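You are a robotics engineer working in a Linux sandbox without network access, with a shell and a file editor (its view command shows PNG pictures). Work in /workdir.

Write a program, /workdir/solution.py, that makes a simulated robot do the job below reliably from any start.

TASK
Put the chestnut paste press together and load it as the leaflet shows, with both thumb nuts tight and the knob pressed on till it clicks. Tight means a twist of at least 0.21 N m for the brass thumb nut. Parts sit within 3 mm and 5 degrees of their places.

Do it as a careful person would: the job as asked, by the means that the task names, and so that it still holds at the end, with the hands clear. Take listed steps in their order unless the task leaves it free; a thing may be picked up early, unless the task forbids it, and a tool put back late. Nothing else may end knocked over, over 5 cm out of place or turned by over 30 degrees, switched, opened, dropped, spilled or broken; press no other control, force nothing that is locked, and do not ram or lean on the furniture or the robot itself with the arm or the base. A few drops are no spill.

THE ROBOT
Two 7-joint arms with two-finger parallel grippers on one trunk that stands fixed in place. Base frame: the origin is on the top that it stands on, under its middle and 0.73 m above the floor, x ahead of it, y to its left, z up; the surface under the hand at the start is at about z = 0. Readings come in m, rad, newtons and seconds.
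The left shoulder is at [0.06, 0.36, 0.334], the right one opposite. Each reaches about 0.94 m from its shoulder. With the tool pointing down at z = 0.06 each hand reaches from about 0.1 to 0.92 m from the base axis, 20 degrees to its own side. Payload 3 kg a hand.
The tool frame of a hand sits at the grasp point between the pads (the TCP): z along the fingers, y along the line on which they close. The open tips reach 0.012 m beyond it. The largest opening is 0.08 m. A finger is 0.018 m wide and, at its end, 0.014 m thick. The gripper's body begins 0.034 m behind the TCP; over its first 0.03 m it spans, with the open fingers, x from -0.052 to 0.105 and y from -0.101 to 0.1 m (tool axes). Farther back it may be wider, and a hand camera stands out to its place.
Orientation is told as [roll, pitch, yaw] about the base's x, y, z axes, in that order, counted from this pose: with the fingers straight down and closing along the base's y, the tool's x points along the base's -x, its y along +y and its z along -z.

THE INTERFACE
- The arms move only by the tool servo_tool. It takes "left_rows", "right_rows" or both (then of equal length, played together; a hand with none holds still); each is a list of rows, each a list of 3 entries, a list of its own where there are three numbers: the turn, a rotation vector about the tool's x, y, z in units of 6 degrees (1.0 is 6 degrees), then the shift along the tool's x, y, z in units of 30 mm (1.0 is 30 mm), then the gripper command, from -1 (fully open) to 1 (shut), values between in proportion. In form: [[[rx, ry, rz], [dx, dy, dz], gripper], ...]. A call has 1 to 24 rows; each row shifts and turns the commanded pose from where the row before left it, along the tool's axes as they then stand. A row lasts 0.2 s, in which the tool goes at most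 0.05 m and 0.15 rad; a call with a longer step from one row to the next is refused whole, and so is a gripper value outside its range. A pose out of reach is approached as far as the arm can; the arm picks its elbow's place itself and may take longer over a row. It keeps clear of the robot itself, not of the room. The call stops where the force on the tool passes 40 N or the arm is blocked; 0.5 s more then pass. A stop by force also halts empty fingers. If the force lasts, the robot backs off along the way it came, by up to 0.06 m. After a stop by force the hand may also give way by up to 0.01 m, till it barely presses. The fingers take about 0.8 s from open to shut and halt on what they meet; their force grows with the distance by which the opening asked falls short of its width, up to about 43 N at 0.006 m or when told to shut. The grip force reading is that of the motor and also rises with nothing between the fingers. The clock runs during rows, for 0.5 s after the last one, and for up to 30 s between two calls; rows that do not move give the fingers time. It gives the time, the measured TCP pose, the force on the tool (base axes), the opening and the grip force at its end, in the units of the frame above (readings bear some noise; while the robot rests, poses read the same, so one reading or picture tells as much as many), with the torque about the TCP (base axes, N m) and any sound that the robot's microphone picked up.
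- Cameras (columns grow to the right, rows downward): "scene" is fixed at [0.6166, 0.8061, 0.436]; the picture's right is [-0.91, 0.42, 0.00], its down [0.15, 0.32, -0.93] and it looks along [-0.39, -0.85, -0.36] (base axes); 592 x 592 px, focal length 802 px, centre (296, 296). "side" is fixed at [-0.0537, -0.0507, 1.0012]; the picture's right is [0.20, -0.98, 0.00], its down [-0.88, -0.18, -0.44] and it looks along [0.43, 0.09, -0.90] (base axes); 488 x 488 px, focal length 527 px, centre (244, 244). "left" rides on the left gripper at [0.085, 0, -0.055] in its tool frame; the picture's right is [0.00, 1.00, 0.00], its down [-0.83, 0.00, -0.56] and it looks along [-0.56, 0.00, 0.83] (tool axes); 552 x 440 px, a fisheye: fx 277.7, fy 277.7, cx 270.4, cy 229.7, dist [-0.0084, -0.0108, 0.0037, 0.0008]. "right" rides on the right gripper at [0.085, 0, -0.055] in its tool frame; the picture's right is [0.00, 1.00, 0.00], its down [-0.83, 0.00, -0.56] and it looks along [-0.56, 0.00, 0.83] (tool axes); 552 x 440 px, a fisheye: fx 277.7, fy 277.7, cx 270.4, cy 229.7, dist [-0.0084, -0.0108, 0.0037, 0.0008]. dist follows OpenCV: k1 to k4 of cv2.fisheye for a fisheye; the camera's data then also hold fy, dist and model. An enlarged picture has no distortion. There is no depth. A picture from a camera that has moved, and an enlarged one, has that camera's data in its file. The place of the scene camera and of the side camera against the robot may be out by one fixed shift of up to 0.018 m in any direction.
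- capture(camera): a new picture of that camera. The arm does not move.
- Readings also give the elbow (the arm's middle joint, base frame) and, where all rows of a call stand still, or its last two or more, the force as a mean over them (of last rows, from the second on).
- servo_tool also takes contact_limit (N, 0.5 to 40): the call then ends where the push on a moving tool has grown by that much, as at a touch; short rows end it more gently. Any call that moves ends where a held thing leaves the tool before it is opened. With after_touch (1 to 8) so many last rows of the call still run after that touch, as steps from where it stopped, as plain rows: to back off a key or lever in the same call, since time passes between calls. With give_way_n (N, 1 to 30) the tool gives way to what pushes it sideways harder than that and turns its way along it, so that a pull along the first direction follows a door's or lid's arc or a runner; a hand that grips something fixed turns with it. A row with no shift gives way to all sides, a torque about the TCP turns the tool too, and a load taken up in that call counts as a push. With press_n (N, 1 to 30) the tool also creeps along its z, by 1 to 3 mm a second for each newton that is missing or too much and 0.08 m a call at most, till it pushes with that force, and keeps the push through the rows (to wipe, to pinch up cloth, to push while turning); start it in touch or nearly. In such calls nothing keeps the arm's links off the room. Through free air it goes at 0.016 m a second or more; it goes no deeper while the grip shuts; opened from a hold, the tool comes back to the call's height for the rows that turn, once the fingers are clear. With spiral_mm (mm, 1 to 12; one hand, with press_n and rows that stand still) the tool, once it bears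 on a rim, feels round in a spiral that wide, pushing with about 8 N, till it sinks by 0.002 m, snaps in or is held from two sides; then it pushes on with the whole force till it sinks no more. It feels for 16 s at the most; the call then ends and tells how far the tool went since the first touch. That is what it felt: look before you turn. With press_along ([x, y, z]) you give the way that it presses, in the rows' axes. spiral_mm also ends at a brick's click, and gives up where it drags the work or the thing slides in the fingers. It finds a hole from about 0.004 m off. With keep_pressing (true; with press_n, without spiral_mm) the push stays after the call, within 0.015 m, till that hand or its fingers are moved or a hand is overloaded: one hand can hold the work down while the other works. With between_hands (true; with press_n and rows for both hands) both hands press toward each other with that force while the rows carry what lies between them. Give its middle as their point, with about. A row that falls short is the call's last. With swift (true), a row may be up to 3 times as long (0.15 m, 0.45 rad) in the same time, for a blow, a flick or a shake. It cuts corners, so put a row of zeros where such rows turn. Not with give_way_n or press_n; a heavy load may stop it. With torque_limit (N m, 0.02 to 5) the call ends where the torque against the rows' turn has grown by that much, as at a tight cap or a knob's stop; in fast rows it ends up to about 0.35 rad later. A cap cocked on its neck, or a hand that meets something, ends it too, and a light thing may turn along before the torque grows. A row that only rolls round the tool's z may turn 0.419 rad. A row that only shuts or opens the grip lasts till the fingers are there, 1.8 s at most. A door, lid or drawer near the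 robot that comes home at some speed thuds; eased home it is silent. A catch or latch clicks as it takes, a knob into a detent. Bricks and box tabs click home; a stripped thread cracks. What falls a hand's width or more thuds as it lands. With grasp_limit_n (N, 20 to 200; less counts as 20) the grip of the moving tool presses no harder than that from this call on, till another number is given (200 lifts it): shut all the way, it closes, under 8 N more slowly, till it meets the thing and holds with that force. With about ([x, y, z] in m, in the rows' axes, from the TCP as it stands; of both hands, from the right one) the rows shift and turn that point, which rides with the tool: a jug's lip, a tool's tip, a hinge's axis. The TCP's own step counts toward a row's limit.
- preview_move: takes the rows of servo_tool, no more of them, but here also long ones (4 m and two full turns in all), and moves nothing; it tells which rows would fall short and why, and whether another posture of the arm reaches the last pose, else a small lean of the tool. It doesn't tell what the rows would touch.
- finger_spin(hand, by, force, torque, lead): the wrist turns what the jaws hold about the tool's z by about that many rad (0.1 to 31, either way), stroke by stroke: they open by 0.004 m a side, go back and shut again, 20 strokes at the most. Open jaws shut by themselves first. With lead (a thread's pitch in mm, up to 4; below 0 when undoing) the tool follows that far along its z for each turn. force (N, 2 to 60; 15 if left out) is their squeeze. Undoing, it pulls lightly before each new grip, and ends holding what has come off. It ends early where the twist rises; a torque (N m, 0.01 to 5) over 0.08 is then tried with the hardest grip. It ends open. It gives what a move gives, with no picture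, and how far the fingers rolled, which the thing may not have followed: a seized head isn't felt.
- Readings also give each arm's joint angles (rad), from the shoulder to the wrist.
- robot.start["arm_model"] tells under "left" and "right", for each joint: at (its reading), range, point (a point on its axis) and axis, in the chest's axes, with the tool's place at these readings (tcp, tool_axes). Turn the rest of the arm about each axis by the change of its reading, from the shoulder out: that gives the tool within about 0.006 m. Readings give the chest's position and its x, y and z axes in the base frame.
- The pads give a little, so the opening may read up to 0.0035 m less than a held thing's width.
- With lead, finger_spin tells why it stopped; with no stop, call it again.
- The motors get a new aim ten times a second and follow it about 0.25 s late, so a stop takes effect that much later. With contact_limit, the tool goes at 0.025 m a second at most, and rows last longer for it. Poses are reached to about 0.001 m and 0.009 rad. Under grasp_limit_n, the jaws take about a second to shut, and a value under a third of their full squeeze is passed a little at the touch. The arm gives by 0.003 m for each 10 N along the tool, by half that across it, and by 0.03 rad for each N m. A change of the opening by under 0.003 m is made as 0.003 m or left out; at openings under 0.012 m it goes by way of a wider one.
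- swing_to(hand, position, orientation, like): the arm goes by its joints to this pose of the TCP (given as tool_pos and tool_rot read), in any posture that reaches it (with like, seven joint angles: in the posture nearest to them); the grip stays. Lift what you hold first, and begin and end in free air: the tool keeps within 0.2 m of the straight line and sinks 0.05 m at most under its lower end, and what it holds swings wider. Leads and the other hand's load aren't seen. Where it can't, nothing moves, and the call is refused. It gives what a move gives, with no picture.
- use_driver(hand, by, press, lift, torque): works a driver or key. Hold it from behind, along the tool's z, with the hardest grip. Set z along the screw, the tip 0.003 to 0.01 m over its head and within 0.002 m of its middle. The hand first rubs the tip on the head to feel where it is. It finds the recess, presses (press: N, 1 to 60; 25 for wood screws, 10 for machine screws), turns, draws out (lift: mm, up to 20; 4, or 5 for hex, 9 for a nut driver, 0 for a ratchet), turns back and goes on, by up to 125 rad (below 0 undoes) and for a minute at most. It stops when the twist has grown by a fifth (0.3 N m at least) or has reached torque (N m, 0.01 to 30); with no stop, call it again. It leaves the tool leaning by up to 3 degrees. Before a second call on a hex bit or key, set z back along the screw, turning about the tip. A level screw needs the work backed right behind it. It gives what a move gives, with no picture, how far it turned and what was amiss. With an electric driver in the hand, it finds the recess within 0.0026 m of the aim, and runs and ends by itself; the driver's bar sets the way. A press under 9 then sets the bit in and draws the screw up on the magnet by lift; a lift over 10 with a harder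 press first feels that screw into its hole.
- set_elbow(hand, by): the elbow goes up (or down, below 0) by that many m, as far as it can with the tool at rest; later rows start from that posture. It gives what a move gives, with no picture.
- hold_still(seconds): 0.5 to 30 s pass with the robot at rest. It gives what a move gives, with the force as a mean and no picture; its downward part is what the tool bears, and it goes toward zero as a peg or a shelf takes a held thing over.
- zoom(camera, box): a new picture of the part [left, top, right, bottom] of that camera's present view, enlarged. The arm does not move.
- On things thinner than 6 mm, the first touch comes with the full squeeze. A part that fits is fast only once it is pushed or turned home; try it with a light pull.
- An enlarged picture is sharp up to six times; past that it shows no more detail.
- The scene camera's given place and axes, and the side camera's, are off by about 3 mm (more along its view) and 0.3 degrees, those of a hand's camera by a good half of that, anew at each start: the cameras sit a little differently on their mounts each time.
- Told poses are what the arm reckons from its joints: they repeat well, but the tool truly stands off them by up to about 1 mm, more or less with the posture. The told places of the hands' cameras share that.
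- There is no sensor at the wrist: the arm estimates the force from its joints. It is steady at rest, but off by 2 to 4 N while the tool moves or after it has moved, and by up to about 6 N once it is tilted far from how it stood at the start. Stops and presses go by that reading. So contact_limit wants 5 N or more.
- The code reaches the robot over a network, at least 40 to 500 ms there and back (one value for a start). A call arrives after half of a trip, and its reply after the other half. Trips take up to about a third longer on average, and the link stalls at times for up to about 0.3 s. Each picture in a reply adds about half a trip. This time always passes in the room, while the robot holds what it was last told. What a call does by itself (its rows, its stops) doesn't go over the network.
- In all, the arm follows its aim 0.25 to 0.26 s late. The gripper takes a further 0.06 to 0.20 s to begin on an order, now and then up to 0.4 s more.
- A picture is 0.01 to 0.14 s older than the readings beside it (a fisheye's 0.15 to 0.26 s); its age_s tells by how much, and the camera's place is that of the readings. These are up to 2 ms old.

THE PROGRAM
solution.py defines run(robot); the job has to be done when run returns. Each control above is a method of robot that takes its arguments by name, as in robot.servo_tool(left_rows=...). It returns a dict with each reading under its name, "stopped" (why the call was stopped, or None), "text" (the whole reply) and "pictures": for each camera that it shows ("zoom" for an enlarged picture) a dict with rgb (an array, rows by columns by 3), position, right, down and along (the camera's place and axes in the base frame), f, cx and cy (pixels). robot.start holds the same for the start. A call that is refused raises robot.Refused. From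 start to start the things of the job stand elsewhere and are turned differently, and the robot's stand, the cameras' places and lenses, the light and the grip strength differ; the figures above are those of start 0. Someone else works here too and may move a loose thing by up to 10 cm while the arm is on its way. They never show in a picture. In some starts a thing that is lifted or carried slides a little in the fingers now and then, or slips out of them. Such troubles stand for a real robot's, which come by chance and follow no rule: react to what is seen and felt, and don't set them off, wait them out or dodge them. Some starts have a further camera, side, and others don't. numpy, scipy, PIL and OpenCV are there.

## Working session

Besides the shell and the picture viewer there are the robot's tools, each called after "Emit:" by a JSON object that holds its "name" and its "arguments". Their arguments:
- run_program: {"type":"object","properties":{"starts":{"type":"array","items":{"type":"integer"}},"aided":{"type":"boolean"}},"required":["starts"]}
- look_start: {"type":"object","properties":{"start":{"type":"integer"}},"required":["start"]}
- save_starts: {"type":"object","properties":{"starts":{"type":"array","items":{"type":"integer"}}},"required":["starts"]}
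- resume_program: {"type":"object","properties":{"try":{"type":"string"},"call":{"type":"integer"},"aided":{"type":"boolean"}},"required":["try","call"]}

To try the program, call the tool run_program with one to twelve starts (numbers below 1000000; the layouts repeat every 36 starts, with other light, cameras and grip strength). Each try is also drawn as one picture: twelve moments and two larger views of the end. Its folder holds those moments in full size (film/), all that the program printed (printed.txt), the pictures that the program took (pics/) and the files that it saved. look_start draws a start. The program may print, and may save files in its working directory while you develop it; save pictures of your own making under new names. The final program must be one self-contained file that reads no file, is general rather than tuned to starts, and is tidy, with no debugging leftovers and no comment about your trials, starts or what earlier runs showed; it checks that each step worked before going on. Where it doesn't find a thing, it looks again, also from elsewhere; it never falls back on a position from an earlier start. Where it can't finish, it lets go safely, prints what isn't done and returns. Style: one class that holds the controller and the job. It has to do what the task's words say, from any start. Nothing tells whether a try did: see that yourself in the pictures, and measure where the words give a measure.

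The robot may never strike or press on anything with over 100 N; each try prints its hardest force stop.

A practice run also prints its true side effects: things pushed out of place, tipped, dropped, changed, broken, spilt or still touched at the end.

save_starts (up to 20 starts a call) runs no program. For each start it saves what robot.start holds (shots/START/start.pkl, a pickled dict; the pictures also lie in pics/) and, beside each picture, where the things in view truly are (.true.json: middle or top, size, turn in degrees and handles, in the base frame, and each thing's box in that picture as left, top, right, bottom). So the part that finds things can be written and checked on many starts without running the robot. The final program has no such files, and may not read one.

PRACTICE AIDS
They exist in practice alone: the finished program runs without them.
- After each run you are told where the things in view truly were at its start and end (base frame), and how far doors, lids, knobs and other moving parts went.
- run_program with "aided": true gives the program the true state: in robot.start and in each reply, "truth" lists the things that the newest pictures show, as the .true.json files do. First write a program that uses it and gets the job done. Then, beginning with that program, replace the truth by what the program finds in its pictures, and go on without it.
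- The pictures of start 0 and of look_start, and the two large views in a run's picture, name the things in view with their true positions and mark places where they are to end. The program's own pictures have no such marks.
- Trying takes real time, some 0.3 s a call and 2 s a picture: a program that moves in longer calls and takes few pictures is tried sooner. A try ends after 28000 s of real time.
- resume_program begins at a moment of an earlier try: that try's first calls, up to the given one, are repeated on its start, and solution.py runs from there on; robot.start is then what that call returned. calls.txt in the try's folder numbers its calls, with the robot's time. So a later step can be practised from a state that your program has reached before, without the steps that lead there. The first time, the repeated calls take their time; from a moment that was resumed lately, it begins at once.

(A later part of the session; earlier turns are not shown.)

```bash
cd /workdir && cat src/f_find.py src/g_plan.py
```

```text
# ----------------------------------------------------------------------------------------------
# Finding parts and obstacles
# ----------------------------------------------------------------------------------------------

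def looks(probe, brightness, greenness, warmth, holder=0, leans=(), shiny=False, usual=0.65):
    """The ranges of a part's tints on a circle (radius, z) on top of it, the height of the holder
    on which it may wait, and the other leans at which it may come to rest. A shiny part may also
    be white with glare."""
    return Record(probe=circle(*probe, count=9), rests=sorted({0, holder}), leans=np.multiply(leans, DEG),
                  shiny=shiny, usual=usual, ranges=np.array([brightness, greenness, warmth]).T)


PALE = (-0.3, 1), (-0.1, -0.04), (-0.1, 0.2)
WOOD = (-1.2, 0), (-0.21, -0.11), (0.2, 0.8)
BRASS = (-1, 1), (0.02, 0.13), (0.3, 0.85)
LOOKS = {
    "base": looks((40, 18), *PALE),
    "cup": looks((12, 2.4), (-1, 1), (-0.12, -0.04), (-0.1, 0.12), leans=[180]),
    "shelf": looks((23, 8), *WOOD, holder=15),
    "die": looks((23, 16), *BRASS, leans=[120, 180], shiny=True),
    "ring": looks((23.5, 7), (-1.2, 0), (-0.45, -0.27), (0.6, 1.2)),
    "barrel": looks((22, 50), (-0.6, 0.6), (-0.05, 0.02), (-0.1, 0.08), leans=[90], usual=0.4),
    "paste": looks((10, 35), (-0.8, 0.3), (-0.07, 0), (0.45, 0.85), holder=4, leans=[10, 90]),
    "piston": looks((13, 12), *PALE, leans=[102]),
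    "sleeve": looks((6.8, 82), *PALE, holder=12, leans=[90]),
    "bar": looks((14, 10), *WOOD, holder=15),
    "bush": looks((11, 18), *PALE, leans=[62, 90, 180]),
    "nut": looks((9.5, 14), *BRASS, leans=[90, 180], shiny=True),
    "knob": looks((10, 23), (-1.8, -0.35), (-0.12, -0.06), (-0.08, 0.12), leans=[62, 90, 180]),
}


def tint_match(view, kind, probes):
    """How well the colour on some circles of points suits a kind of part, from 0 to 1."""
    if kind not in view.matches:
        off = (view.tints - np.clip(view.tints, *LOOKS[kind].ranges)) * np.float32([4, 40, 10])
        glare = (view.rgb[..., 0] > 235) * np.float32(0.8 * LOOKS[kind].shiny)
        view.matches = {kind: np.maximum(np.exp(-(off ** 2).sum(2)), glare)}
    return sample(view.matches[kind], project(view, probes)).mean(-1)


def likeness(views, body, others=()):
    """How well edges and colour in the pictures bear a body out, from 0 to 1."""
    total, count, tints = 0, 0, []
    for view in views:
        edges = edges_shown(view, body, others)
        if len(edges):
            total += agreement(view, edges, np.zeros((1, 3)), 0)[0, 0]
            count += len(edges)
            probe = apply(body.pose, LOOKS[body.kind].probe)
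            probe = probe[in_sight(view, probe)]
            tints += [tint_match(view, body.kind, probe)] if len(probe) > 2 else []
    if not tints:
        return 0
    return total / (count + 0.03 * len(SHAPES[body.kind].creases)) * np.sqrt((max(tints) + np.mean(tints)) / 2)


def rough_places(views, kind, lean, places, spacing, count):
    """The likeliest of some places for a part that rests at a lean, as poses."""
    on_side = FALLEN < lean < UPSIDE_DOWN
    yaws = range(0, 180, 5) if SHAPES[kind].slab else range(0, 360, 8 if on_side else 45 if 0 < lean < FALLEN else 360)
    stances = [resting(kind, lean, yaw * DEG) for yaw in yaws]
    probe = (circle(3, apply(stances[0], (0, 0, SHAPES[kind].height / 2))[2], count=9) if on_side
             else apply(stances[0], LOOKS[kind].probe))
    seen = [in_sight(view, places + probe.mean(0)) for view in views]
    tints = np.zeros(len(places))
    for view, part in zip(views, seen):
        tints[part] = np.maximum(tints[part], tint_match(view, kind, places[part, None] + probe))
    sums = np.zeros((len(stances), 2, len(places)))
    patches = places[:, 0] // 120 * 100 + places[:, 1] // 120
    for view, part in zip(views, seen):
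        part = part & (tints > 0.45)
        for patch in np.unique(patches[part]):
            some = np.flatnonzero(part & (patches == patch))
            middle = places[some].mean(0)
            for stance, total in zip(stances, sums):
                edges = edges_seen(Record(kind=kind, pose=shifted(stance, middle)), view.eye[:3, 3])
                edges = edges[np.linspace(0, len(edges) - 1, 120).astype(int)]
                total[:, some] += agreement(view, edges, places[some] - middle, spacing / 2)
    scores = np.sqrt(tints) * sums[:, 0] / (sums[:, 1] + 20)
    best, poses = scores.max(0), []
    while len(poses) < count and best.max(initial=0) > 0.02:
        at = best.argmax()
        poses.append(shifted(stances[scores[:, at].argmax()], places[at]))
        best[norm(places[:, :2] - places[at, :2]) < 12] = 0
    return poses


def find(views, kind, allowed, rests):
    """The parts of a kind that may be on the allowed cells of the map, resting at a height and a lean."""
    found = []
    for z, lean in rests:
        stride = 2 if SHAPES[kind].slab or (lean and allowed.sum() > 5000) else 1
        places = cell_middles(z)[::stride, ::stride][allowed[::stride, ::stride]]
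        for pose in rough_places(views, kind, lean, places, stride * CELL, 4):
            body = Record(kind=kind, pose=pose)
            spread = (3, 3, 3, 4, 4, 0) if lean else (3, 3, 2, 0, 0, 3 if SHAPES[kind].slab else 0)
            fit(views, [group([body], spread)], reaches=(2, 2, 1.5, 1, 1))
            body.likeness = likeness(views, body)
            found.append(body)
    return found


def table_mask(view):
    _, greenness, warmth = view.tints.transpose(2, 0, 1)
    mask = (abs(greenness) < 0.035) & (abs(warmth) < 0.22) & (view.rgb.max(2) < 220) & (view.open > 0)
    return cv2.morphologyEx(mask.astype(np.uint8), cv2.MORPH_OPEN, np.ones((5, 5), np.uint8))


def carved_heights(views):
    """How high things may be at most: where a picture shows the table, all in front of it is free."""
    heights = np.full(MAP_SIZE, TALLEST, np.float32)
    masks = [table_mask(view) for view in views]
    for z in (0, 8, 16, 25, 35, 50, 65, 80, 100, 125, 150, 180, 220):
        for view, mask in zip(views, masks):
            unknown = heights == TALLEST
            heights[unknown] = np.where(sample(mask, project(view, cell_middles(z)[unknown])), z, TALLEST)
    return heights


def room_of(views):
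    """The bare table, the walls and the window sill, the leaflets that lean back, and lesser things."""
    heights = carved_heights(views)
    x, y, _ = cell_middles(0).transpose(2, 0, 1)
    bare = heights == 0
    ahead = (x > ROBOT_FRONT) & ~bare
    leaning = ahead & cv2.morphologyEx((~bare).astype(np.uint8), cv2.MORPH_OPEN, np.ones((85, 85))).astype(bool)
    leaning = grown(leaning, 12) & ahead
    foot = np.maximum.accumulate(np.where(leaning, -np.inf, x), 0)
    heights[leaning] = np.minimum(heights, 12 + LEAFLET_SLOPE * (x - foot))[leaning]
    heights[~ahead] = 0
    back = x[bare.sum(1) > 40].max()
    walls = (x > back - 5) | (y < y[:, bare.sum(0) > 15].min() + 5)
    heights[x > back - SILL_DEPTH] = TALLEST + 1
    heights[walls & (y > MAP_CORNER[1] + 20)] = 2000
    return Record(heights=heights, bare=bare, leaning=leaning, lesser=ahead & ~leaning & ~walls,
                  within=grown(bare, 90) & ~leaning & ~walls & (robot_heights() == 0))


def mask_leaflets(view, room):
    some = room.leaning & grown(room.bare, 170) & (room.heights < TALLEST + 2)
    points = cell_middles(0)[some] + np.outer(room.heights[some], (0, 0, 1))
    pixels = np.round(project(view, points)).astype(int)
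    pixels = pixels[((pixels >= 0) & (pixels < view.lens.size)).all(1)]
    cover = np.zeros_like(view.open)
    cover[pixels[:, 1], pixels[:, 0]] = 1
    view.open[cv2.morphologyEx(cover, cv2.MORPH_CLOSE, np.ones((15, 15))) > 0] = 0
    view.fields = {}


def footprint(body, margin):
    heights = np.zeros(MAP_SIZE, np.float32)
    stamp_part(heights, body.kind, raised(body.pose, 1))
    return grown(heights > 0, margin)


def take_out(room, part):
    """Takes a part out of the room's map and lowers what it rests on to the height of a holder."""
    own = footprint(part, 6)
    if corners_of(part.kind, part.pose)[:, 2].min() > 3 or part.kind == "paste":
        _, labels = cv2.connectedComponents(room.lesser.astype(np.uint8))
        holder = room.lesser & np.isin(labels, labels[own]) & footprint(part, 60)
        room.heights[holder] = np.minimum(room.heights[holder], 14)
    else:
        room.bare |= own
    room.heights[own & (room.heights <= TALLEST)] = 0


# ----------------------------------------------------------------------------------------------
# Planning
# ----------------------------------------------------------------------------------------------

TILTS = np.array([0, 12, -12, 24, -24, 36, -36, 48, 60]) * DEG
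TILT_COST = 12
RELAY_COST = 7
WAYPOINTS = [(-0.5, 2.5), (-0.05, 2.05), (-0.5, 1.5)]

# Ways to stand a fallen part up: the side on which the hand leans, its tilt and how far it then turns.
TURNS = ([(1, tilt, 96) for tilt in (-36, -30, -24, -18, -12)] + [(-1, tilt, 96) for tilt in (60, 48, 36)]
         + [(side, tilt, 0) for tilt in (0, 24, 36) for side in (1, -1)])


def grasp_of(step, spot, tilt):
    """The tool's pose in the frame of the part that it holds."""
    axes = tool_axes(0, tilt)
    reach = 6 * abs(np.cos(tilt)) + 9 * abs(np.sin(tilt))
    height = step.tip + (reach if abs(tilt) < 130 * DEG else -reach)
    return frame((*spot, height) - (FINGER_TIP - 6) * axes[:, 2], axes)


def fits_hand(kind, grasp):
    """Whether a part that is held in a grasp leaves the body of the hand free."""
    form, points = SHAPES[kind], apply(grasp, HAND_SKIN)
    within = (abs(points[:, :2]) < form.slab[:2]).all(1) if form.slab else norm(points[:, :2]) < form.radius
    return not (within & (abs(points[:, 2] - form.height / 2) < form.height / 2 + 3)).any()


def grasp_on(part, grasp):
    """The tool's pose for a grasp of a part, leaving aside a slight lean of the part."""
    if lean_of(part.pose) > 4 * DEG:
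        return part.pose @ grasp
    return frame(apply(part.pose, grasp[:3, 3]), spin(2, yaw_of(part.pose)) @ grasp[:3, :3])


def waiting_angle(hand, poses):
    """The angle at which an arm waits so that its shoulder housing is out of the way of some poses."""
    x, y = min((pose[:2, 3] - shoulder(hand)[:2] for pose in poses), key=norm)
    away = np.arctan2(SIDES[hand] * y, x) - np.pi
    return PARKED[0] if np.hypot(x, y) > 340 else round(float(np.clip(away, -2.8, -1.3)), 1)


def arm_is_clear(maps, hand, joints):
    """Whether forearm and wrist touch nothing."""
    elbow, wrist, _ = limbs(hand, joints)
    points = np.vstack([np.linspace(elbow, wrist, 9), apply(forward(hand, joints), [(0, 0, -207)])])
    return (maps.arm[cell_of(points)] < points[:, 2] - 62).all() and from_pole(points).min() > 100


def descent_to(maps, hand, tool, skin, crest):
    """The postures in which an arm goes straight down to a pose from the height crest, and their
    cost; None if it can't."""
    room = clearance(maps, apply(raised(tool, -1), skin))
    if room < 2:
        return None
    line, worst = [None], 0
    for rise in np.linspace(0, max(crest - tool[2, 3], 30), 5):
        joints, strain = easiest_posture(hand, raised(tool, rise), line[-1])
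        if joints is None or not arm_is_clear(maps, hand, joints):
            return None
        line.append(joints)
        worst = max(worst, strain)
    return Record(hand=hand, tool=tool, low=line[1], high=line[-1], cost=worst + 20 / room)


def free_roll(maps, hand, joints, skin):
    """How far the tool can roll back and forth from a posture without touching anything."""
    pose, ends = forward(hand, joints), []
    for way in (-0.1, 0.1):
        roll = 0
        while (way * SIDES[hand] * (joints[6] + SIDES[hand] * roll - np.mean([JOINT_LOW[6], JOINT_HIGH[6]])) < 0.23
               and clearance(maps, apply(pose @ upright((0, 0, 0), roll + way), skin)) >= 4):
            roll += way
        ends.append(roll)
    return ends


def swing_room(maps, hand, start, goal, skin):
    """The clearance of a swing between two postures; -1 if the tool dips or the arm touches on the way."""
    line = np.linspace(start, goal, 5 + int(abs(goal - start).max() / 0.08))
    poses = [forward(hand, joints) for joints in line]
    heights = [pose[2, 3] for pose in poses]
    if (min(heights) < min(heights[0], heights[-1]) - 30
            or not all(arm_is_clear(maps, hand, joints) for joints in line[1:-1:2])):
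        return -1
    return min(clearance(maps, apply(pose, skin)) for pose in poses)


def stray(hand, start, goal):
    """How far the tool leaves the straight line in a swing."""
    path = np.array([forward(hand, joints)[:3, 3] for joints in np.linspace(start, goal, 9)])
    return norm(path - np.linspace(path[0], path[-1], 9)).max()


def route(maps, hand, start, goal, skin):
    """The shortest chain of swings to a posture that keeps clear of the room."""
    stops = [start, goal] + [np.array([q1, q2, 0, q4, 0, np.pi - q2 - q4, q7])
                                for q1 in np.arange(-1.6, 1.3, 0.4) for q2, q4 in WAYPOINTS
                                for q7 in np.linspace(start[6], goal[6], 3)]
    ends = min(clearance(maps, apply(forward(hand, joints), skin)) for joints in (start, goal))
    for needed in (min(ends, 30), min(ends, 10)):
        queue, reached = [(0, 0, [0])], set()
        while queue:
            _, length, chain = heappop(queue)
            here = chain[-1]
            if here in reached or (here and swing_room(maps, hand, stops[chain[-2]], stops[here], skin) < max(needed, 0)):
                continue
            if here == 1:
                return [stops[index] for index in chain[1:]]
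            reached.add(here)
            for index, joints in enumerate(stops):
                longer = length + 1 + norm(joints - stops[here])
                if index not in reached:
                    heappush(queue, (longer + norm(goal - joints) + (index != 1), longer, chain + [index]))
    raise RuntimeError("there is no clear way for the arm")


def free_places(kind, taken):
    """Poses in which a part can stand on the table, well clear of the cells that are taken."""
    crowded = grown(taken, 12)
    places = lattice((150, 480, 0), 30) + (390, 0, 0)
    poses = [upright(place, yaw * DEG) for place in places[norm((places - (400, 0, 0)) * (1.5, 1, 0)).argsort()]
             for yaw in (range(0, 180, 30) if SHAPES[kind].slab else [0])]
    a, b = SHAPES[kind].slab[:2] if SHAPES[kind].slab else [SHAPES[kind].radius + 10] * 2
    cover = box_skin((-a, a, -b, b, 0, 0), 8)
    return [pose for pose in poses if not crowded[cell_of(apply(pose, cover))].any()]
```

```bash
cd /workdir && sed -n 1,370p src/h_job.py
```

```text
# ----------------------------------------------------------------------------------------------
# The job
# ----------------------------------------------------------------------------------------------

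# Where each hand camera looks at the table from (x, y, yaw), first and when that isn't enough.
STATIONS = [{"left": [(360, 520, 0), (450, 180, 0), (220, 140, 0)],
             "right": [(360, -480, 0), (450, -180, 0), (220, -140, 0)]},
            {"left": [(260, 680, -40), (470, 380, -60), (380, 60, -30)],
             "right": [(260, -640, 40), (470, -380, 60), (380, -60, 30)]}]
SEARCH_ORDER = ["shelf", "bar", "ring", "die", "paste", "bush", "nut", "knob", "piston", "sleeve", "cup", "barrel"]
GRIP_LIMITS = {"cup": 20, "ring": 20, "barrel": 20, "nut": 40}
PASTE_OPENING = 33
THREAD_LEAD = 1.25 / (2 * np.pi)
THREAD_RUN = 8.7
NUDGES = [[(0, 0, 0)], [(0, 0, 0), *circle(1.3, count=4)], [(0, 0, 0), *circle(2.2, count=6)]]
ATTEMPTS = 7
STILL = np.zeros((2, 3))


class Job:
    """Drives the robot through the leaflet. A move that goes wrong raises RuntimeError."""

    def __init__(self, robot):
        self.robot = robot
        self.readings = robot.start
        self.asked = {hand: self.opening(hand) for hand in SIDES}
        self.fisheyes = {hand: lens_of(robot.start["pictures"][hand]) for hand in SIDES}
        self.told_mounts = {hand: inverse(self.pose(hand)) @ told_eye(robot.start["pictures"][hand])
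                            for hand in SIDES}
        self.mounts = {}
        self.room = Record(heights=np.zeros(MAP_SIZE, np.float32))
        self.loose = []
        self.press = []
        self.to_do = list(LEAFLET)
        self.hand = "left"
        self.load = None
        self.clicked = False
        self.lost = True
        self.own_ground = np.ones(MAP_SIZE, bool)
        self.fallen = set()
        self.doubted = []
        self.way = None
        self.shunned = []
        self.unseen = None

    # Readings and plain moves of the working hand

    def pose(self, hand=None):
        hand = hand or self.hand
        axes = Rotation.from_euler("xyz", self.readings[hand + "_tool_rot"]).as_matrix() @ FINGERS_DOWN
        return frame(1000 * np.array(self.readings[hand + "_tool_pos"]), axes)

    def opening(self, hand=None):
        return 1000 * self.readings[(hand or self.hand) + "_opening"]

    def joints(self, hand=None):
        return np.array(self.readings[(hand or self.hand) + "_joint angles"])

    def command(self, name, **arguments):
        """Tells whether the call ended at a touch or a twist that it was asked to feel for."""
        self.readings = getattr(self.robot, name)(**arguments)
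        self.clicked |= "snap" in str(self.readings.get("heard"))
        stopped = self.readings["stopped"]
        slipped = "left the tool" in str(stopped)
        if self.load and (slipped or self.opening() < self.load.opening - 3):
            self.fallen.add(self.load.part.kind)
            self.load = self.way = None
            raise RuntimeError("it has slipped out of the fingers")
        if stopped and "asked" not in stopped and not slipped:
            raise RuntimeError(stopped)
        return bool(stopped)

    def written(self, rows):
        """Rows, each a turn and a shift in the tool's axes, as the robot takes them."""
        grip = float(np.clip(1 - self.asked[self.hand] / 40, -1, 1))
        return {self.hand + "_rows": [[(np.array(turn) / (6 * DEG)).tolist(), (np.array(shift) / 30).tolist(), grip]
                                      for turn, shift in rows]}

    def play(self, rows, **options):
        return any(self.command("servo_tool", **self.written(rows[first:first + 24]), **options)
                   for first in range(0, len(rows), 24))

    def rows_to(self, goal, pace):
        start = self.pose()
        turn, way = turn_between(start, goal), goal[:3, 3] - start[:3, 3]
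        count = int(max(norm(way) / pace, norm(turn) / 0.12)) + 1
        return [(turn / count, way @ start[:3, :3] @ turned(turn * row / count) / count) for row in range(count)]

    def glide(self, goal, pace, settle=False, **options):
        """Moves the tool straight to a pose, by pace a row."""
        touched = self.play(self.rows_to(goal, pace) + [STILL] * 2 * settle, **options)
        if not touched and norm(self.pose()[:3, 3] - goal[:3, 3]) > 6 + pace / 2:
            raise RuntimeError("the arm fell short of its aim")
        return touched

    def lift(self, height, pace, **options):
        return self.glide(raised(self.pose(), height), pace, **options)

    def grip(self, opening, **options):
        self.asked[self.hand] = min(opening, 80)
        self.play([STILL], **options)

    def skin(self):
        """Points on the hand and its load, in the tool's frame."""
        load = [bounds(Record(kind=self.load.part.kind, pose=inverse(self.load.grasp)), 0)] if self.load else []
        return np.vstack([hand_skin(self.opening())[::2], *load])

    def maps(self, hand, angle=None, without=None):
        """What one hand has to keep clear of, with the other arm waiting at an angle."""
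        heights = self.room.heights.copy()
        stamp_idle_arm(heights, OTHER[hand], angle or self.joints(OTHER[hand])[0])
        for part in self.loose + self.press:
            if part is not without:
                stamp_part(heights, part.kind, part.pose)
        return maps_of(heights)

    def swing(self, goal):
        for joints in route(self.maps(self.hand), self.hand, self.joints(), goal, self.skin()):
            self.swing_straight(self.joints(), joints)

    def swing_straight(self, start, goal):
        """Swings from one posture to another. Close to itself the robot only lets the tool glide."""
        pose = forward(self.hand, goal)
        if stray(self.hand, start, goal) < 140:
            try:
                angles = Rotation.from_matrix(pose[:3, :3] @ FINGERS_DOWN).as_euler("xyz")
                self.command("swing_to", hand=self.hand, position=(pose[:3, 3] / 1000).tolist(),
                             orientation=angles.tolist(), like=goal.tolist())
                return
            except self.robot.Refused:
                if abs(goal - start).max() < 0.3:
                    self.glide(pose, 25)
                    return
        self.swing_straight(start, (start + goal) / 2)
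        self.swing_straight((start + goal) / 2, goal)

    def rise(self):
        """Takes the hand and its load straight up, slowly at first, until they clear everything."""
        height = TALLEST - FINGER_TIP - apply(self.pose(), self.skin())[:, 2].min()
        if height > 2:
            slow, tool = min(height, 32), self.pose()
            up = tool[2, :3]
            count = int((height - slow) / 30) + 1
            self.play([((0, 0, 0), up * slow / 4)] * 4 + [((0, 0, 0), up * (height - slow) / count)] * count)

    def use(self, hand, angle=PARKED[0]):
        """Makes one hand the working one; the other arm goes to wait at an angle."""
        self.hand, waiting = OTHER[hand], np.r_[angle, PARKED[1:]]
        if abs((self.joints() - waiting) / (1, 3, 3, 3, 3, 3, 3)).max() > 0.15:
            self.swing(waiting)
        self.hand = hand

    # Looking

    def view(self, picture):
        view = view_of(picture, told_eye(picture) @ inverse(self.told_mounts[self.hand]), self.mounts[self.hand])
        mask_hand(view, self.opening())
        return view

    def zoom(self, middle, half):
        """An enlarged picture of a part of the hand camera's view."""
        middle = np.clip(middle, half, self.fisheyes[self.hand].size - half)
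        box = np.r_[middle - half, middle + half].astype(float)
        return self.robot.zoom(camera=self.hand, box=box.tolist())["pictures"]["zoom"]

    def look_at(self, points):
        eye = self.pose() @ self.mounts[self.hand]
        pixels = through(self.fisheyes[self.hand], apply(inverse(eye), points))
        low, high = pixels.min(0), pixels.max(0)
        return self.view(self.zoom((low + high) / 2, np.clip(max(high - low) / 2, 48, 170)))

    def set_camera_right(self):
        told = self.told_mounts[self.hand]
        picture = self.zoom(self.fisheyes[self.hand].centre + (0, 105), np.array([160, 65]))
        self.mounts[self.hand] = shifted(told, -mount_error(view_of(picture, told_eye(picture) @ inverse(told), told)))

    def survey(self):
        """Maps the table and finds the base and the parts that are still to be fitted."""
        wide, close = [], []
        for stations in STATIONS:
            for hand in sorted(SIDES, key=lambda hand: hand != self.hand):
                self.use(hand)
                self.grip(80)
                for x, y, yaw in stations[hand]:
                    axes = tool_axes(yaw * DEG, 22 * DEG)
                    tool = frame((x, y, 450) - axes @ self.told_mounts[hand][:3, 3], axes)
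                    self.swing(easiest_posture(hand, tool)[0])
                    self.play([STILL])
                    if hand not in self.mounts:
                        self.set_camera_right()
                    wide.append(self.view(self.robot.capture(camera=hand)["pictures"][hand]))
                    close.append(self.view(self.zoom(self.fisheyes[hand].centre - (0, 60), 150)))
            self.room = room_of(wide)
            for view in close:
                mask_leaflets(view, self.room)
            sure = self.find_base(close) and self.find_parts(close)
            if sure:
                break
        if not self.press:
            raise RuntimeError("the base is not to be seen")
        for part in self.press[:1] + self.loose:
            take_out(self.room, part)
        if sure and self.own_ground.all():
            self.own_ground = grown(self.room.bare, 4) | np.any([footprint(part, 80) for part in self.loose], 0)
        self.lost = False

    def choose(self, views, kind, allowed):
        """The likeliest part of a kind on the allowed cells; None if nothing is like it."""
        looks, found = LOOKS[kind], []
        for rests in ([(z, 0) for z in looks.rests], [(0, lean) for lean in looks.leans]):
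            for part in find(views, kind, allowed, rests):
                part.likeness *= 0.6 ** sum(doubt.kind == kind and norm(doubt.pose[:2, 3] - part.pose[:2, 3]) < 10
                                            and abs(lean_of(doubt.pose) - lean_of(part.pose)) < 8 * DEG
                                            for doubt in self.doubted)
                found.append(part)
            best = max(found, key=lambda part: part.likeness, default=None)
            if best and best.likeness > 0.75 * looks.usual and kind not in self.fallen:
                break
        return best if best and best.likeness > 0.45 * looks.usual else None

    def find_base(self, views):
        covered = cv2.blur(self.room.bare.astype(np.float32), (41, 41)) < 0.8
        base = self.choose(views, "base", self.room.within & covered) if len(self.press) < 3 else None
        if base:
            self.move_press(base.pose)
        return bool(self.press)

    def move_press(self, pose):
        self.press = self.press or [Record(kind="base", pose=pose)]
        change = min(alike("base", pose), key=lambda pose: norm(turn_between(self.press[0].pose, pose)))
        change = change @ inverse(self.press[0].pose)
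        for part in self.press:
            part.pose = change @ part.pose
        self.level_press()

    def level_press(self):
        """Stands each part of the press upright at the height of its seat."""
        base = self.press[0].pose
        level = upright(base[:3, 3] * (1, 1, 0), yaw_of(base)) @ inverse(base)
        for part, seat in zip(self.press, [0] + [step.seat for step in LEAFLET]):
            pose = level @ part.pose
            part.pose = upright((*pose[:2, 3], seat), yaw_of(pose))

    def find_parts(self, views):
        """Tells whether all parts were found beyond doubt."""
        self.loose = []
        for kind in sorted((step.kind for step in self.to_do), key=SEARCH_ORDER.index):
            allowed = self.room.within & self.own_ground
            for other in self.press[:1] + self.loose:
                allowed &= ~footprint(other, 0.7 * (SHAPES[kind].slab or (0, SHAPES[kind].radius))[1])
            part = self.choose(views, kind, allowed)
            if part:
                self.loose.append(part)
        return sum(part.likeness > 0.65 * LOOKS[part.kind].usual for part in self.loose) == len(self.to_do)

    def sight_part(self, part):
        """Measures where a loose part stands, from close by."""
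        others = [other for other in self.loose + self.press if other is not part]
        seen = Record(kind=part.kind, pose=part.pose)
        view = self.look_at(bounds(seen, 10))
        if not in_sight(view, bounds(seen, 0)).any():
            return
        seen.pose = shifted(seen.pose, best_shift([view], [seen], lattice((8, 8, 0), 0.5), others))
        lean = 3 if part.kind == "paste" or lean_of(part.pose) > 4 * DEG else 0.3
        fit([view], [group([seen], (3, 3, 2, lean, lean, 2 if SHAPES[part.kind].slab else 0))], others)
        if likeness([view], seen, others) < 0.5 * LOOKS[part.kind].usual:
            self.doubted.append(Record(kind=part.kind, pose=part.pose))
            raise RuntimeError(f"the {part.kind} is not where it was")
        lowest = corners_of(seen.kind, seen.pose)[:, 2].min() if lean_of(seen.pose) > 4 * DEG else seen.pose[2, 3]
        sag = min((rest - lowest for rest in LOOKS[part.kind].rests), key=abs)
        part.pose = raised(seen.pose, sag if abs(sag) < 5 else 0)

    def sight_load(self, view, others):
        """Measures how the load sits in the fingers."""
        load = self.load
        squeeze = view.tool @ np.diag([1, load.opening / load.step.width if load.part.kind == "paste" else 1, 1, 1])
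        kept = Record(kind=load.part.kind, pose=squeeze @ inverse(load.grasp))
        shift = best_shift([view], [kept], lattice((12, 0, 12), 0.6) @ view.tool[:3, :3].T, others)
        slid = Record(kind=kept.kind, pose=shifted(kept.pose, shift))
        for body in (kept, slid):
            fit([view], [group([body], (1.5, 0.7, 1.5, 0.7, 2, 0.7 if SHAPES[body.kind].slab else 0))], others)
            body.support = support(view, [body], others)
        seen = slid if slid.support > 1.1 * kept.support else kept
        if seen.support < 0.2:
            raise RuntimeError(f"the {seen.kind} does not sit right in the fingers")
        held = inverse(squeeze) @ seen.pose
        load.grasp = inverse(frame(held[:3, 3], Rotation.from_matrix(held[:3, :3]).as_matrix()))
        return seen

    def sight_press(self, points, reach):
        """Measures where the press and the load are, in one picture of some points."""
        held = Record(kind=self.load.part.kind, pose=self.pose() @ inverse(self.load.grasp))
        view = self.look_at(np.vstack([points, bounds(held, 5)]))
        held = self.sight_load(view, self.press)
        shift = best_shift([view], self.press, lattice((reach, reach, 0), reach / 8), [held], reach / 12)
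        kept, slid = ([Record(kind=part.kind, pose=shifted(part.pose, way)) for part in self.press] for way in (0, shift))
        for press in (kept, slid):
            play = [group([part], (0.5, 0.5, 0.3, 0, 0, 0.3 if SHAPES[part.kind].slab else 0)) for part in press[1:]]
            fit([view], [group(press, (2, 2, 1, 0.2, 0.2, 1)), *play], [held])
        seen = slid if support(view, slid, [held]) > 1.1 * support(view, kept, [held]) + 0.02 else kept
        if support(view, seen, [held]) < 0.2:
            raise RuntimeError("the press is not where it was")
        self.press = seen

    def sight_seat(self, step, yaw):
        """The part that sits in a step's seat or is caught just above it; None if none is seen."""
        home = Record(kind=step.kind, pose=upright(self.seat_of(step)[:3, 3], yaw))
        view = self.look_at(bounds(home, 20))
        shift = best_shift([view], [home], lattice((2, 2, 12), 0.7) + (0, 0, 14), self.press)
        caught = Record(kind=step.kind, pose=shifted(home.pose, shift))
        for part in (home, caught):
            press = [Record(kind=other.kind, pose=other.pose) for other in self.press]
            fit([view], [group([*press, part], (1, 1, 1.5, 0.1, 0.1, 0.3)),
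                         group([part], (1, 1, 1.5, 2, 2, 0.5 if SHAPES[part.kind].slab else 0))])
            part.support = support(view, [part], press)
            part.pose = self.press[0].pose @ inverse(press[0].pose) @ part.pose
        part = caught if caught.support > 1.2 * home.support + 0.03 else home
        return part if part.support > 0.18 else None

    # Planning

    def seat_of(self, step, gate=-1):
        """Where a step's part sits when it is in line with one of its gates."""
        kind, height = step.gates[gate]
        guide = next(part.pose for part in self.press if part.kind == kind)
        x, y, _ = apply(guide, (step.at, 0, height - guide[2, 3]))
        return upright((x, y, step.seat), yaw_of(self.press[0].pose))

    def best_descent(self, maps, hand, step, stances, grasp, gap, screw=False):
        """The cheapest descent that brings a grasp, with a gap to open by, to one of a part's stances."""
        skin, found = hand_skin(step.width + gap), []
        for stance in stances if fits_hand(step.kind, grasp) else []:
            way = descent_to(maps, hand, stance @ grasp, skin, TALLEST + step.tip)
            if way:
                way.stances, way.stance, way.grasp = stances, stance, grasp
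                way.cost += sum(1.5 + 4 * (norm(turn_between(bad.tool, way.tool)) < 0.5) for bad in self.shunned
                                if bad.hand == hand and norm(bad.tool[:3, 3] - way.tool[:3, 3]) < 30)
                found.append(way)
        if screw:
            found = sorted(found, key=lambda way: way.cost)[:8]
            for way in found:
                way.cost += 8 / (np.ptp(free_roll(maps, hand, way.low, skin)) + 0.01) - 1.6
        return min(found, key=lambda way: way.cost, default=None)

    def free_places(self, part):
        taken = ~self.room.bare
        for other in self.loose + self.press:
            if other is not part:
                taken |= footprint(other, 4)
        return free_places(part.kind, taken)

    def plan(self, step, part):
        """How to take a part and where to bring it: to the press, or else to a place on the table
        from which it can get there."""
        if lean_of(part.pose) > FALLEN:
            return self.plan_turn(step, part)
        maps = lru_cache(None)(lambda hand, angle: self.maps(hand, angle, part))
        stops = [part.pose, raised(self.seat_of(step), step.short)]

        @lru_cache(None)
        def descent(stop, hand, angle, spot, tilt):
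            return self.best_descent(maps(hand, angle), hand, step, alike(step.kind, stops[stop]),
                                     grasp_of(step, spot, tilt), 8 if stop == 1 else 12,
                                     stop == 1 and step.kind == "nut")

        def leg(start, end):
            best = Record(cost=np.inf)
            tilts = TILTS[:1] if end == 1 and step.kind == "nut" else TILTS
```

```bash
cd /workdir && sed -n 371,731p src/h_job.py
```

```text
            for tilt, hand, spot in product(tilts, SIDES, step.spots):
                angle = waiting_angle(OTHER[hand], [stops[stop] for stop in (start, end) if stop < 2])
                cost = TILT_COST * abs(tilt) + 0.6 * (hand != self.hand)
                ways = {}
                for stop in sorted((start, end)):
                    ways[stop] = cost < best.cost - 0.6 and descent(stop, hand, angle, spot, tilt)
                    cost += ways[stop].cost if ways[stop] else np.inf
                if cost < best.cost:
                    best = Record(cost=cost, part=part, step=step, angle=angle, pick=ways[start], put=ways[end],
                                  final=end == 1)
            return best

        best = leg(0, 1)
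        if best.cost > 12:
            for place in self.free_places(part)[:90 if SHAPES[part.kind].slab else 12]:
                stops.append(place)
                first = leg(0, len(stops) - 1)
                if first.cost + RELAY_COST < best.cost:
                    first.cost += RELAY_COST + leg(len(stops) - 1, 1).cost
                    best = min(best, first, key=lambda plan: plan.cost)
        return best

    def plan_turn(self, step, part):
        """How to take a fallen part and put it down turned towards upright, or else at a better place."""
        kind, lean, best = part.kind, lean_of(part.pose), Record(cost=np.inf)
        if lean > UPSIDE_DOWN:
            step = leaflet_step(kind, step.seat, step.gates, *HEAD_GRIPS[kind][::-1])
        places = [place[:3, 3] for place in self.free_places(part)[:40:8]]
        for hand in SIDES:
            angle = waiting_angle(OTHER[hand], [part.pose])
            maps = self.maps(hand, angle, part)
            for side, tilt, turn in TURNS:
                grasp = grasp_of(step, (2.5 * side * (lean < UPSIDE_DOWN), 0), tilt * DEG + side * lean)
                pick = self.best_descent(maps, hand, step, alike(kind, part.pose), grasp, 12)
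                if not pick or pick.cost + 20 * (not turn) > best.cost:
                    continue
                rests = [resting(kind, -side * max(lean - turn * DEG, 0), yaw * DEG) for yaw in range(0, 360, 30)]
                drop = max(4 - apply(rests[0] @ grasp, hand_skin(80))[:, 2].min(), 0)
                stances = [shifted(rest, place + (0, 0, drop)) for place in places for rest in rests]
                put = self.best_descent(maps, hand, step, stances, grasp, 8)
                cost = pick.cost + put.cost + drop / 3 + 20 * (not turn) if put else np.inf
                if cost < best.cost:
                    best = Record(cost=cost, part=part, step=step, angle=angle, pick=pick, put=put, final=False)
        return best

    # Handling

    def go_down(self, tool, slowly_from):
        """Goes to a pose below, slowly over the last part of the way."""
        if self.pose()[2, 3] > tool[2, 3] + slowly_from + 5:
            self.glide(raised(tool, slowly_from), 30)
        self.glide(tool, 8, settle=True)

    def hover(self, way):
        """Swings to the top of a descent; tells whether the robot agrees that it can go down there."""
        self.way = way
        self.swing(way.high)
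        self.play([STILL])
        if "short" not in self.robot.preview_move(**self.written(self.rows_to(way.tool, 25)))["text"]:
            return True
        self.shunned.append(way)
        return False

    def bring(self, put):
        """Carries the load to the top of a descent, or of one like it if that one won't do."""
        load, stances = self.load, put.stances
        for _ in range(4):
            if put and self.hover(put):
                return put
            put = self.best_descent(self.maps(self.hand), self.hand, load.step, stances, load.grasp, 8,
                                    load.step.kind == "nut")
        raise RuntimeError("the hand can't bring it down")

    def overlap(self, part, tool):
        """How far a part reaches up past the finger tips, with the tool in a pose."""
        return corners_of(part.kind, part.pose)[:, 2].max() - tool[2, 3] + FINGER_TIP

    def take(self, step, part, pick):
        part.pose = pick.stance
        self.sight_part(part)
        tool = grasp_on(part, pick.grasp)
        self.go_down(raised(tool, self.overlap(part, tool) + 25), 24)
        self.sight_part(part)
        tool = grasp_on(part, pick.grasp)
        self.glide(raised(tool, self.overlap(part, tool) + 5), 5)
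        if self.glide(tool, 3, contact_limit=8) and self.pose()[2, 3] > tool[2, 3] + 2.5:
            raise RuntimeError("the hand met something on its way down")
        if part.kind == "paste":
            self.grip(PASTE_OPENING)
        else:
            self.grip(0, grasp_limit_n=GRIP_LIMITS.get(part.kind, 200))
        if not -5.5 < self.opening() - step.width < 2:
            raise RuntimeError("the fingers did not close on it")
        off = inverse(part.pose @ pick.grasp) @ self.pose()
        grasp = pick.grasp @ frame(off[:3, 3] * (1, 0, 1), spin(1, turn_between(np.eye(4), off)[1]))
        self.loose = [other for other in self.loose if other is not part]
        self.load = Record(part=part, step=step, grasp=grasp, opening=self.opening(), pick=pick)

    def underside(self):
        return (self.pose() @ inverse(self.load.grasp))[2, 3]

    def lower_to(self, height, pace, force):
        """Lowers the load until its underside is at a height; tells whether it got there."""
        self.lift(height - self.underside(), pace, contact_limit=force)
        return self.underside() < height + 2

    def let_go(self):
        """Opens the fingers and lifts them off the part, which is returned."""
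        part, step = self.load.part, self.load.step
        part.pose = self.pose() @ inverse(self.load.grasp)
        self.load = None
        self.grip(step.width + 8)
        self.lift(self.overlap(part, self.pose()) + 8, 5)
        return part

    def set_down(self, put):
        """Puts the load on the table."""
        put = self.bring(put)
        self.go_down(raised(put.stance, 40) @ self.load.grasp, 24)
        held = Record(kind=self.load.part.kind, pose=self.pose() @ inverse(self.load.grasp))
        self.sight_load(self.look_at(bounds(held, 12)), [])
        if not self.glide(raised(put.stance, 6) @ self.load.grasp, 5, contact_limit=10):
            self.lift(-7, 1, contact_limit=6)
        self.loose.append(self.let_go())
        self.rise()

    def held_seat(self, step, gate):
        """A step's seat, turned as the load is."""
        seat, held = self.seat_of(step, gate), self.pose() @ inverse(self.load.grasp)
        if SHAPES[step.kind].slab:
            return min(alike(step.kind, seat), key=lambda pose: norm(turn_between(held, pose)))
        return upright(seat[:3, 3], yaw_of(held))

    def look_over_seat(self, step):
        """Holds the load where one picture shows both it and what it has to go on or into."""
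        form, seat, top = SHAPES[step.kind], self.held_seat(step, 0), step.gates[0][1]
        mouth = Record(kind=step.kind, pose=raised(seat, top - step.seat))
        if form.slab:
            maps, side = self.maps(self.hand), np.copysign(1, self.load.grasp[1, 3])
            asides = [mouth.pose @ frame((0, side * way, 20)) @ self.load.grasp for way in (-60, -40, 70, 0)]
            tool = next((tool for tool in asides if descent_to(maps, self.hand, tool, self.skin(), 0)), asides[-1])
            points = apply(self.press[0].pose, list(product((-POST, POST), [0], (0, POST_TOP))))
        else:
            tool = raised(mouth.pose, 18 + 1.3 * form.radius) @ self.load.grasp
            points = apply(mouth.pose, np.vstack([circle(form.radius + 12), circle(form.radius + 12, -20)]))
        self.go_down(tool, 24)
        self.sight_press(points, 3)

    def pass_gate(self, step, gate, nudges):
        """Leads the load down past one of its gates, trying each nudge in turn."""
        height = step.gates[gate][1]
        seat = self.held_seat(step, gate)
        for nudge in nudges:
            for gap in (12, 6, 3, 1.5):
                if self.underside() > height + gap + 1 or gap < 2:
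                    tool = shifted(seat, np.add(nudge, (0, 0, height + gap - step.seat))) @ self.load.grasp
                    self.glide(tool, max(gap / 2, 2), contact_limit=8)
            if self.lower_to(max(height - 6, step.seat + step.short), 1.5, 8):
                return True
            self.lift(height + 5 - self.underside(), 2)
        return False

    def insert(self, step, put):
        self.bring(put)
        self.sight_press(bounds(self.press[0], 0), 8)
        for nudges in NUDGES:
            if clearance(self.maps(self.hand), apply(raised(self.held_seat(step, -1), step.short) @ self.load.grasp,
                                                     hand_skin(step.width + 8)[:len(HAND_SKIN)])) < 0:
                raise RuntimeError(f"the hand has no room with the {step.kind} held like this")
            self.look_over_seat(step)
            if all(self.pass_gate(step, gate, nudges) for gate in range(len(step.gates))) and self.slide_home(step):
                return
            self.lift(step.gates[0][1] + 20 - self.underside(), 5)
        raise RuntimeError(f"the {step.kind} does not go in")

    def slide_home(self, step):
        """Lowers the load the rest of the way, in line with the base as far as its guide has play."""
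        off = apply(self.press[0].pose, (step.at, 0, step.seat)) - self.seat_of(step)[:3, 3]
        if norm(off) > 0.5:
            self.glide(shifted(self.pose(), unit(off) * min(norm(off), 1.5)), 1, contact_limit=8)
        end = step.seat + step.short
        for force in (10, 13, 16):
            if self.underside() < end + 6 or self.lower_to(end + 4, 5, force):
                return self.lower_to(end - 0.5, 1, 6) or self.underside() < end + 3
        return False

    def roll(self, angle, sink=0.0, **options):
        """Turns the tool about its own axis, clockwise from above; returns whether a twist
        stopped it and how far it got."""
        count, start = int(abs(angle) / 0.38) + 1, self.pose()
        twisted = self.play([((0, 0, angle / count), (0, 0, sink / count))] * count, **options)
        return twisted, (turn_between(start, self.pose())[2] - angle / 2 + np.pi) % (2 * np.pi) + angle / 2 - np.pi

    def screw_down(self, step):
        """Turns the held nut down its post stroke by stroke, past the thread's length and until two
        strokes running end at a firm twist. The pads slip before the thread would suffer."""
        load, self.load = self.load, None
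        x, y, floor = (upright(self.seat_of(step)[:3, 3], yaw_of(self.pose() @ inverse(load.grasp))) @ load.grasp)[:3, 3]
        top, run, firm = self.pose()[2, 3], 0, 0
        for _ in range(45):
            first, last = free_roll(self.maps(self.hand), self.hand, self.joints(), hand_skin(step.width + 10))
            angle = min(last, 4.2)
            twisted, angle = self.roll(angle, min(angle * THREAD_LEAD, self.pose()[2, 3] - floor),
                                       torque_limit=0.25 if run > THREAD_RUN else 0.8)
            firm = firm + 1 if twisted and angle < 1.2 else 0
            run += angle * THREAD_LEAD
            if firm > 1 or run > 1.5 * THREAD_RUN:
                break
            self.grip(step.width + 10)
            self.roll(max(first, last - (2 if run > THREAD_RUN else 4.2)) - angle)
            axes = tool_axes(yaw_of(self.pose() @ frame(rotation=FINGERS_DOWN)))
            self.glide(frame((x, y, max(floor, top - run)), axes), 2)
            self.grip(0)
            if self.opening() < step.width - 5:
                raise RuntimeError("the fingers have lost the nut")
        if firm < 2:
            raise RuntimeError("the nut does not come tight")
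        self.load = load

    def press_home(self, step):
        """Pushes the knob with the shut fingers, briefly so as to spare the paste, until it clicks."""
        top = self.seat_of(step)[:3, 3] + (0, 0, SHAPES["knob"].height + step.short)
        axes = self.pose()[:3, :3]
        tool = frame(top - FINGER_TIP * axes[:, 2], axes)
        self.glide(raised(tool, 15), 5)
        self.grip(0)
        for force in (14, 19, 24, 30, 36):
            if not self.clicked:
                self.glide(raised(tool, 3), 3)
                self.play([((0, 0, 0), -5 * axes[2])] * 6 + [((0, 0, 0), 20 * axes[2])], contact_limit=force, after_touch=1)
        self.glide(raised(tool, 20), 5)
        self.grip(60)
        if not self.clicked:
            raise RuntimeError("the knob does not click")

    def accept(self, step, part):
        """Adds a part to the press if it is in its place, else to the loose ones; tells which."""
        off = part.pose[:3, 3] - self.seat_of(step)[:3, 3]
        if norm(off[:2]) > 3 or off[2] > 3 or lean_of(part.pose) > 5 * DEG:
            self.loose.append(part)
            return False
        self.press.append(part)
        self.level_press()
        return True

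    def search_seat(self, step):
        """Looks for a missing part in its seat. One that was let go there is taken to be there."""
        seat = self.seat_of(step)
        ways = [self.best_descent(self.maps(hand), hand, step, alike(step.kind, raised(seat, 60)),
                                  grasp_of(step, step.spots[0], 0), 30) for hand in SIDES]
        way, part = min((way for way in ways if way), key=lambda way: way.cost, default=None), None
        if way:
            self.use(way.hand)
            self.grip(step.width + 30)
            if self.hover(way):
                self.go_down(way.tool, 24)
                part = self.sight_seat(step, yaw_of(seat))
                self.rise()
        return part or (Record(kind=step.kind, pose=seat) if self.unseen is step else None)

    def carry_out(self, step):
        """Takes a step's part one leg further; tells whether it is in its place then."""
        parts = [part for part in self.loose if part.kind == step.kind]
        if len(parts) < sum(other.kind == step.kind for other in self.to_do):
            part = self.search_seat(step)
            if part and step.kind == "nut":
                self.loose.append(part)
            elif part and self.accept(step, part):
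                return True
            parts = [part] if part else parts
        plan = min((self.plan(step, part) for part in parts), key=lambda plan: plan.cost, default=None)
        if not plan:
            raise RuntimeError("it is not to be seen")
        if plan.cost == np.inf:
            raise RuntimeError("no hand can bring it to its place")
        self.use(plan.pick.hand, plan.angle)
        self.grip(plan.step.width + 12)
        if not self.hover(plan.pick):
            return False
        self.take(plan.step, plan.part, plan.pick)
        if plan.final:
            return self.fit_in(step, plan.put)
        self.rise()
        if lean_of(plan.part.pose) > FALLEN:
            self.lost = True
            self.fallen.add(step.kind)
        self.set_down(plan.put)
        return False

    def fit_in(self, step, put):
        """Fits the load into the press; tells whether it is in its place then."""
        self.clicked = False
        if step.kind != "nut" or norm(self.load.part.pose[:3, 3] - self.seat_of(step)[:3, 3]) > 12:
            self.rise()
            self.insert(step, put)
        if step.kind == "nut":
            self.screw_down(step)
        yaw = yaw_of(self.let_go().pose)
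        if step.kind == "knob":
            self.press_home(step)
        self.lift(45, 15, settle=True)
        part = self.sight_seat(step, yaw)
        self.rise()
        if not part:
            self.unseen, self.way = step, None
            raise RuntimeError("it is not to be seen in its place")
        return self.accept(step, part)

    def free_hand(self):
        """After a trouble: lifts the hand clear and puts what it still holds on the table."""
        if not self.load:
            self.grip(self.opening() + 8)
        self.rise()
        if self.load:
            load, maps = self.load, self.maps(self.hand)
            ways = (self.best_descent(maps, self.hand, load.step, alike(load.part.kind, place), load.grasp, 12)
                    for place in self.free_places(load.part)[:30])
            self.set_down(next((way for way in ways if way), load.pick))

    def get_ready(self):
        """Lifts both hands from where they start and parks the one that looks second."""
        for self.hand in SIDES:
            tool = self.pose()
            self.glide(frame((min(tool[0, 3], 560), tool[1, 3], 400), tool[:3, :3]), 30)
        self.use("left")

    def attempt(self, action, subject):
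        """Does something and returns what it gives; after a trouble, tells of it and returns None."""
        try:
            return action()
        except (RuntimeError, self.robot.Refused) as trouble:
            print(f"{subject}: {trouble}")
            self.lost = True
            self.shunned += [self.way] if self.way else []
            return None
        finally:
            self.way = None

    def advance(self):
        if self.lost:
            self.free_hand()
            self.survey()
        return self.carry_out(self.to_do[0])

    def run(self):
        self.attempt(self.get_ready, "start")
        troubles = 0
        while self.to_do and troubles < ATTEMPTS:
            if self.attempt(self.advance, self.to_do[0].kind):
                self.to_do.pop(0)
                troubles = 0
            else:
                troubles += 1 if self.lost else 0.5
        if self.to_do:
            self.attempt(self.free_hand, "end")
            print("Not done: " + ", ".join(step.kind for step in self.to_do))
        self.attempt(lambda: self.use(OTHER[self.hand]), "end")


def run(robot):
    Job(robot).run()
```

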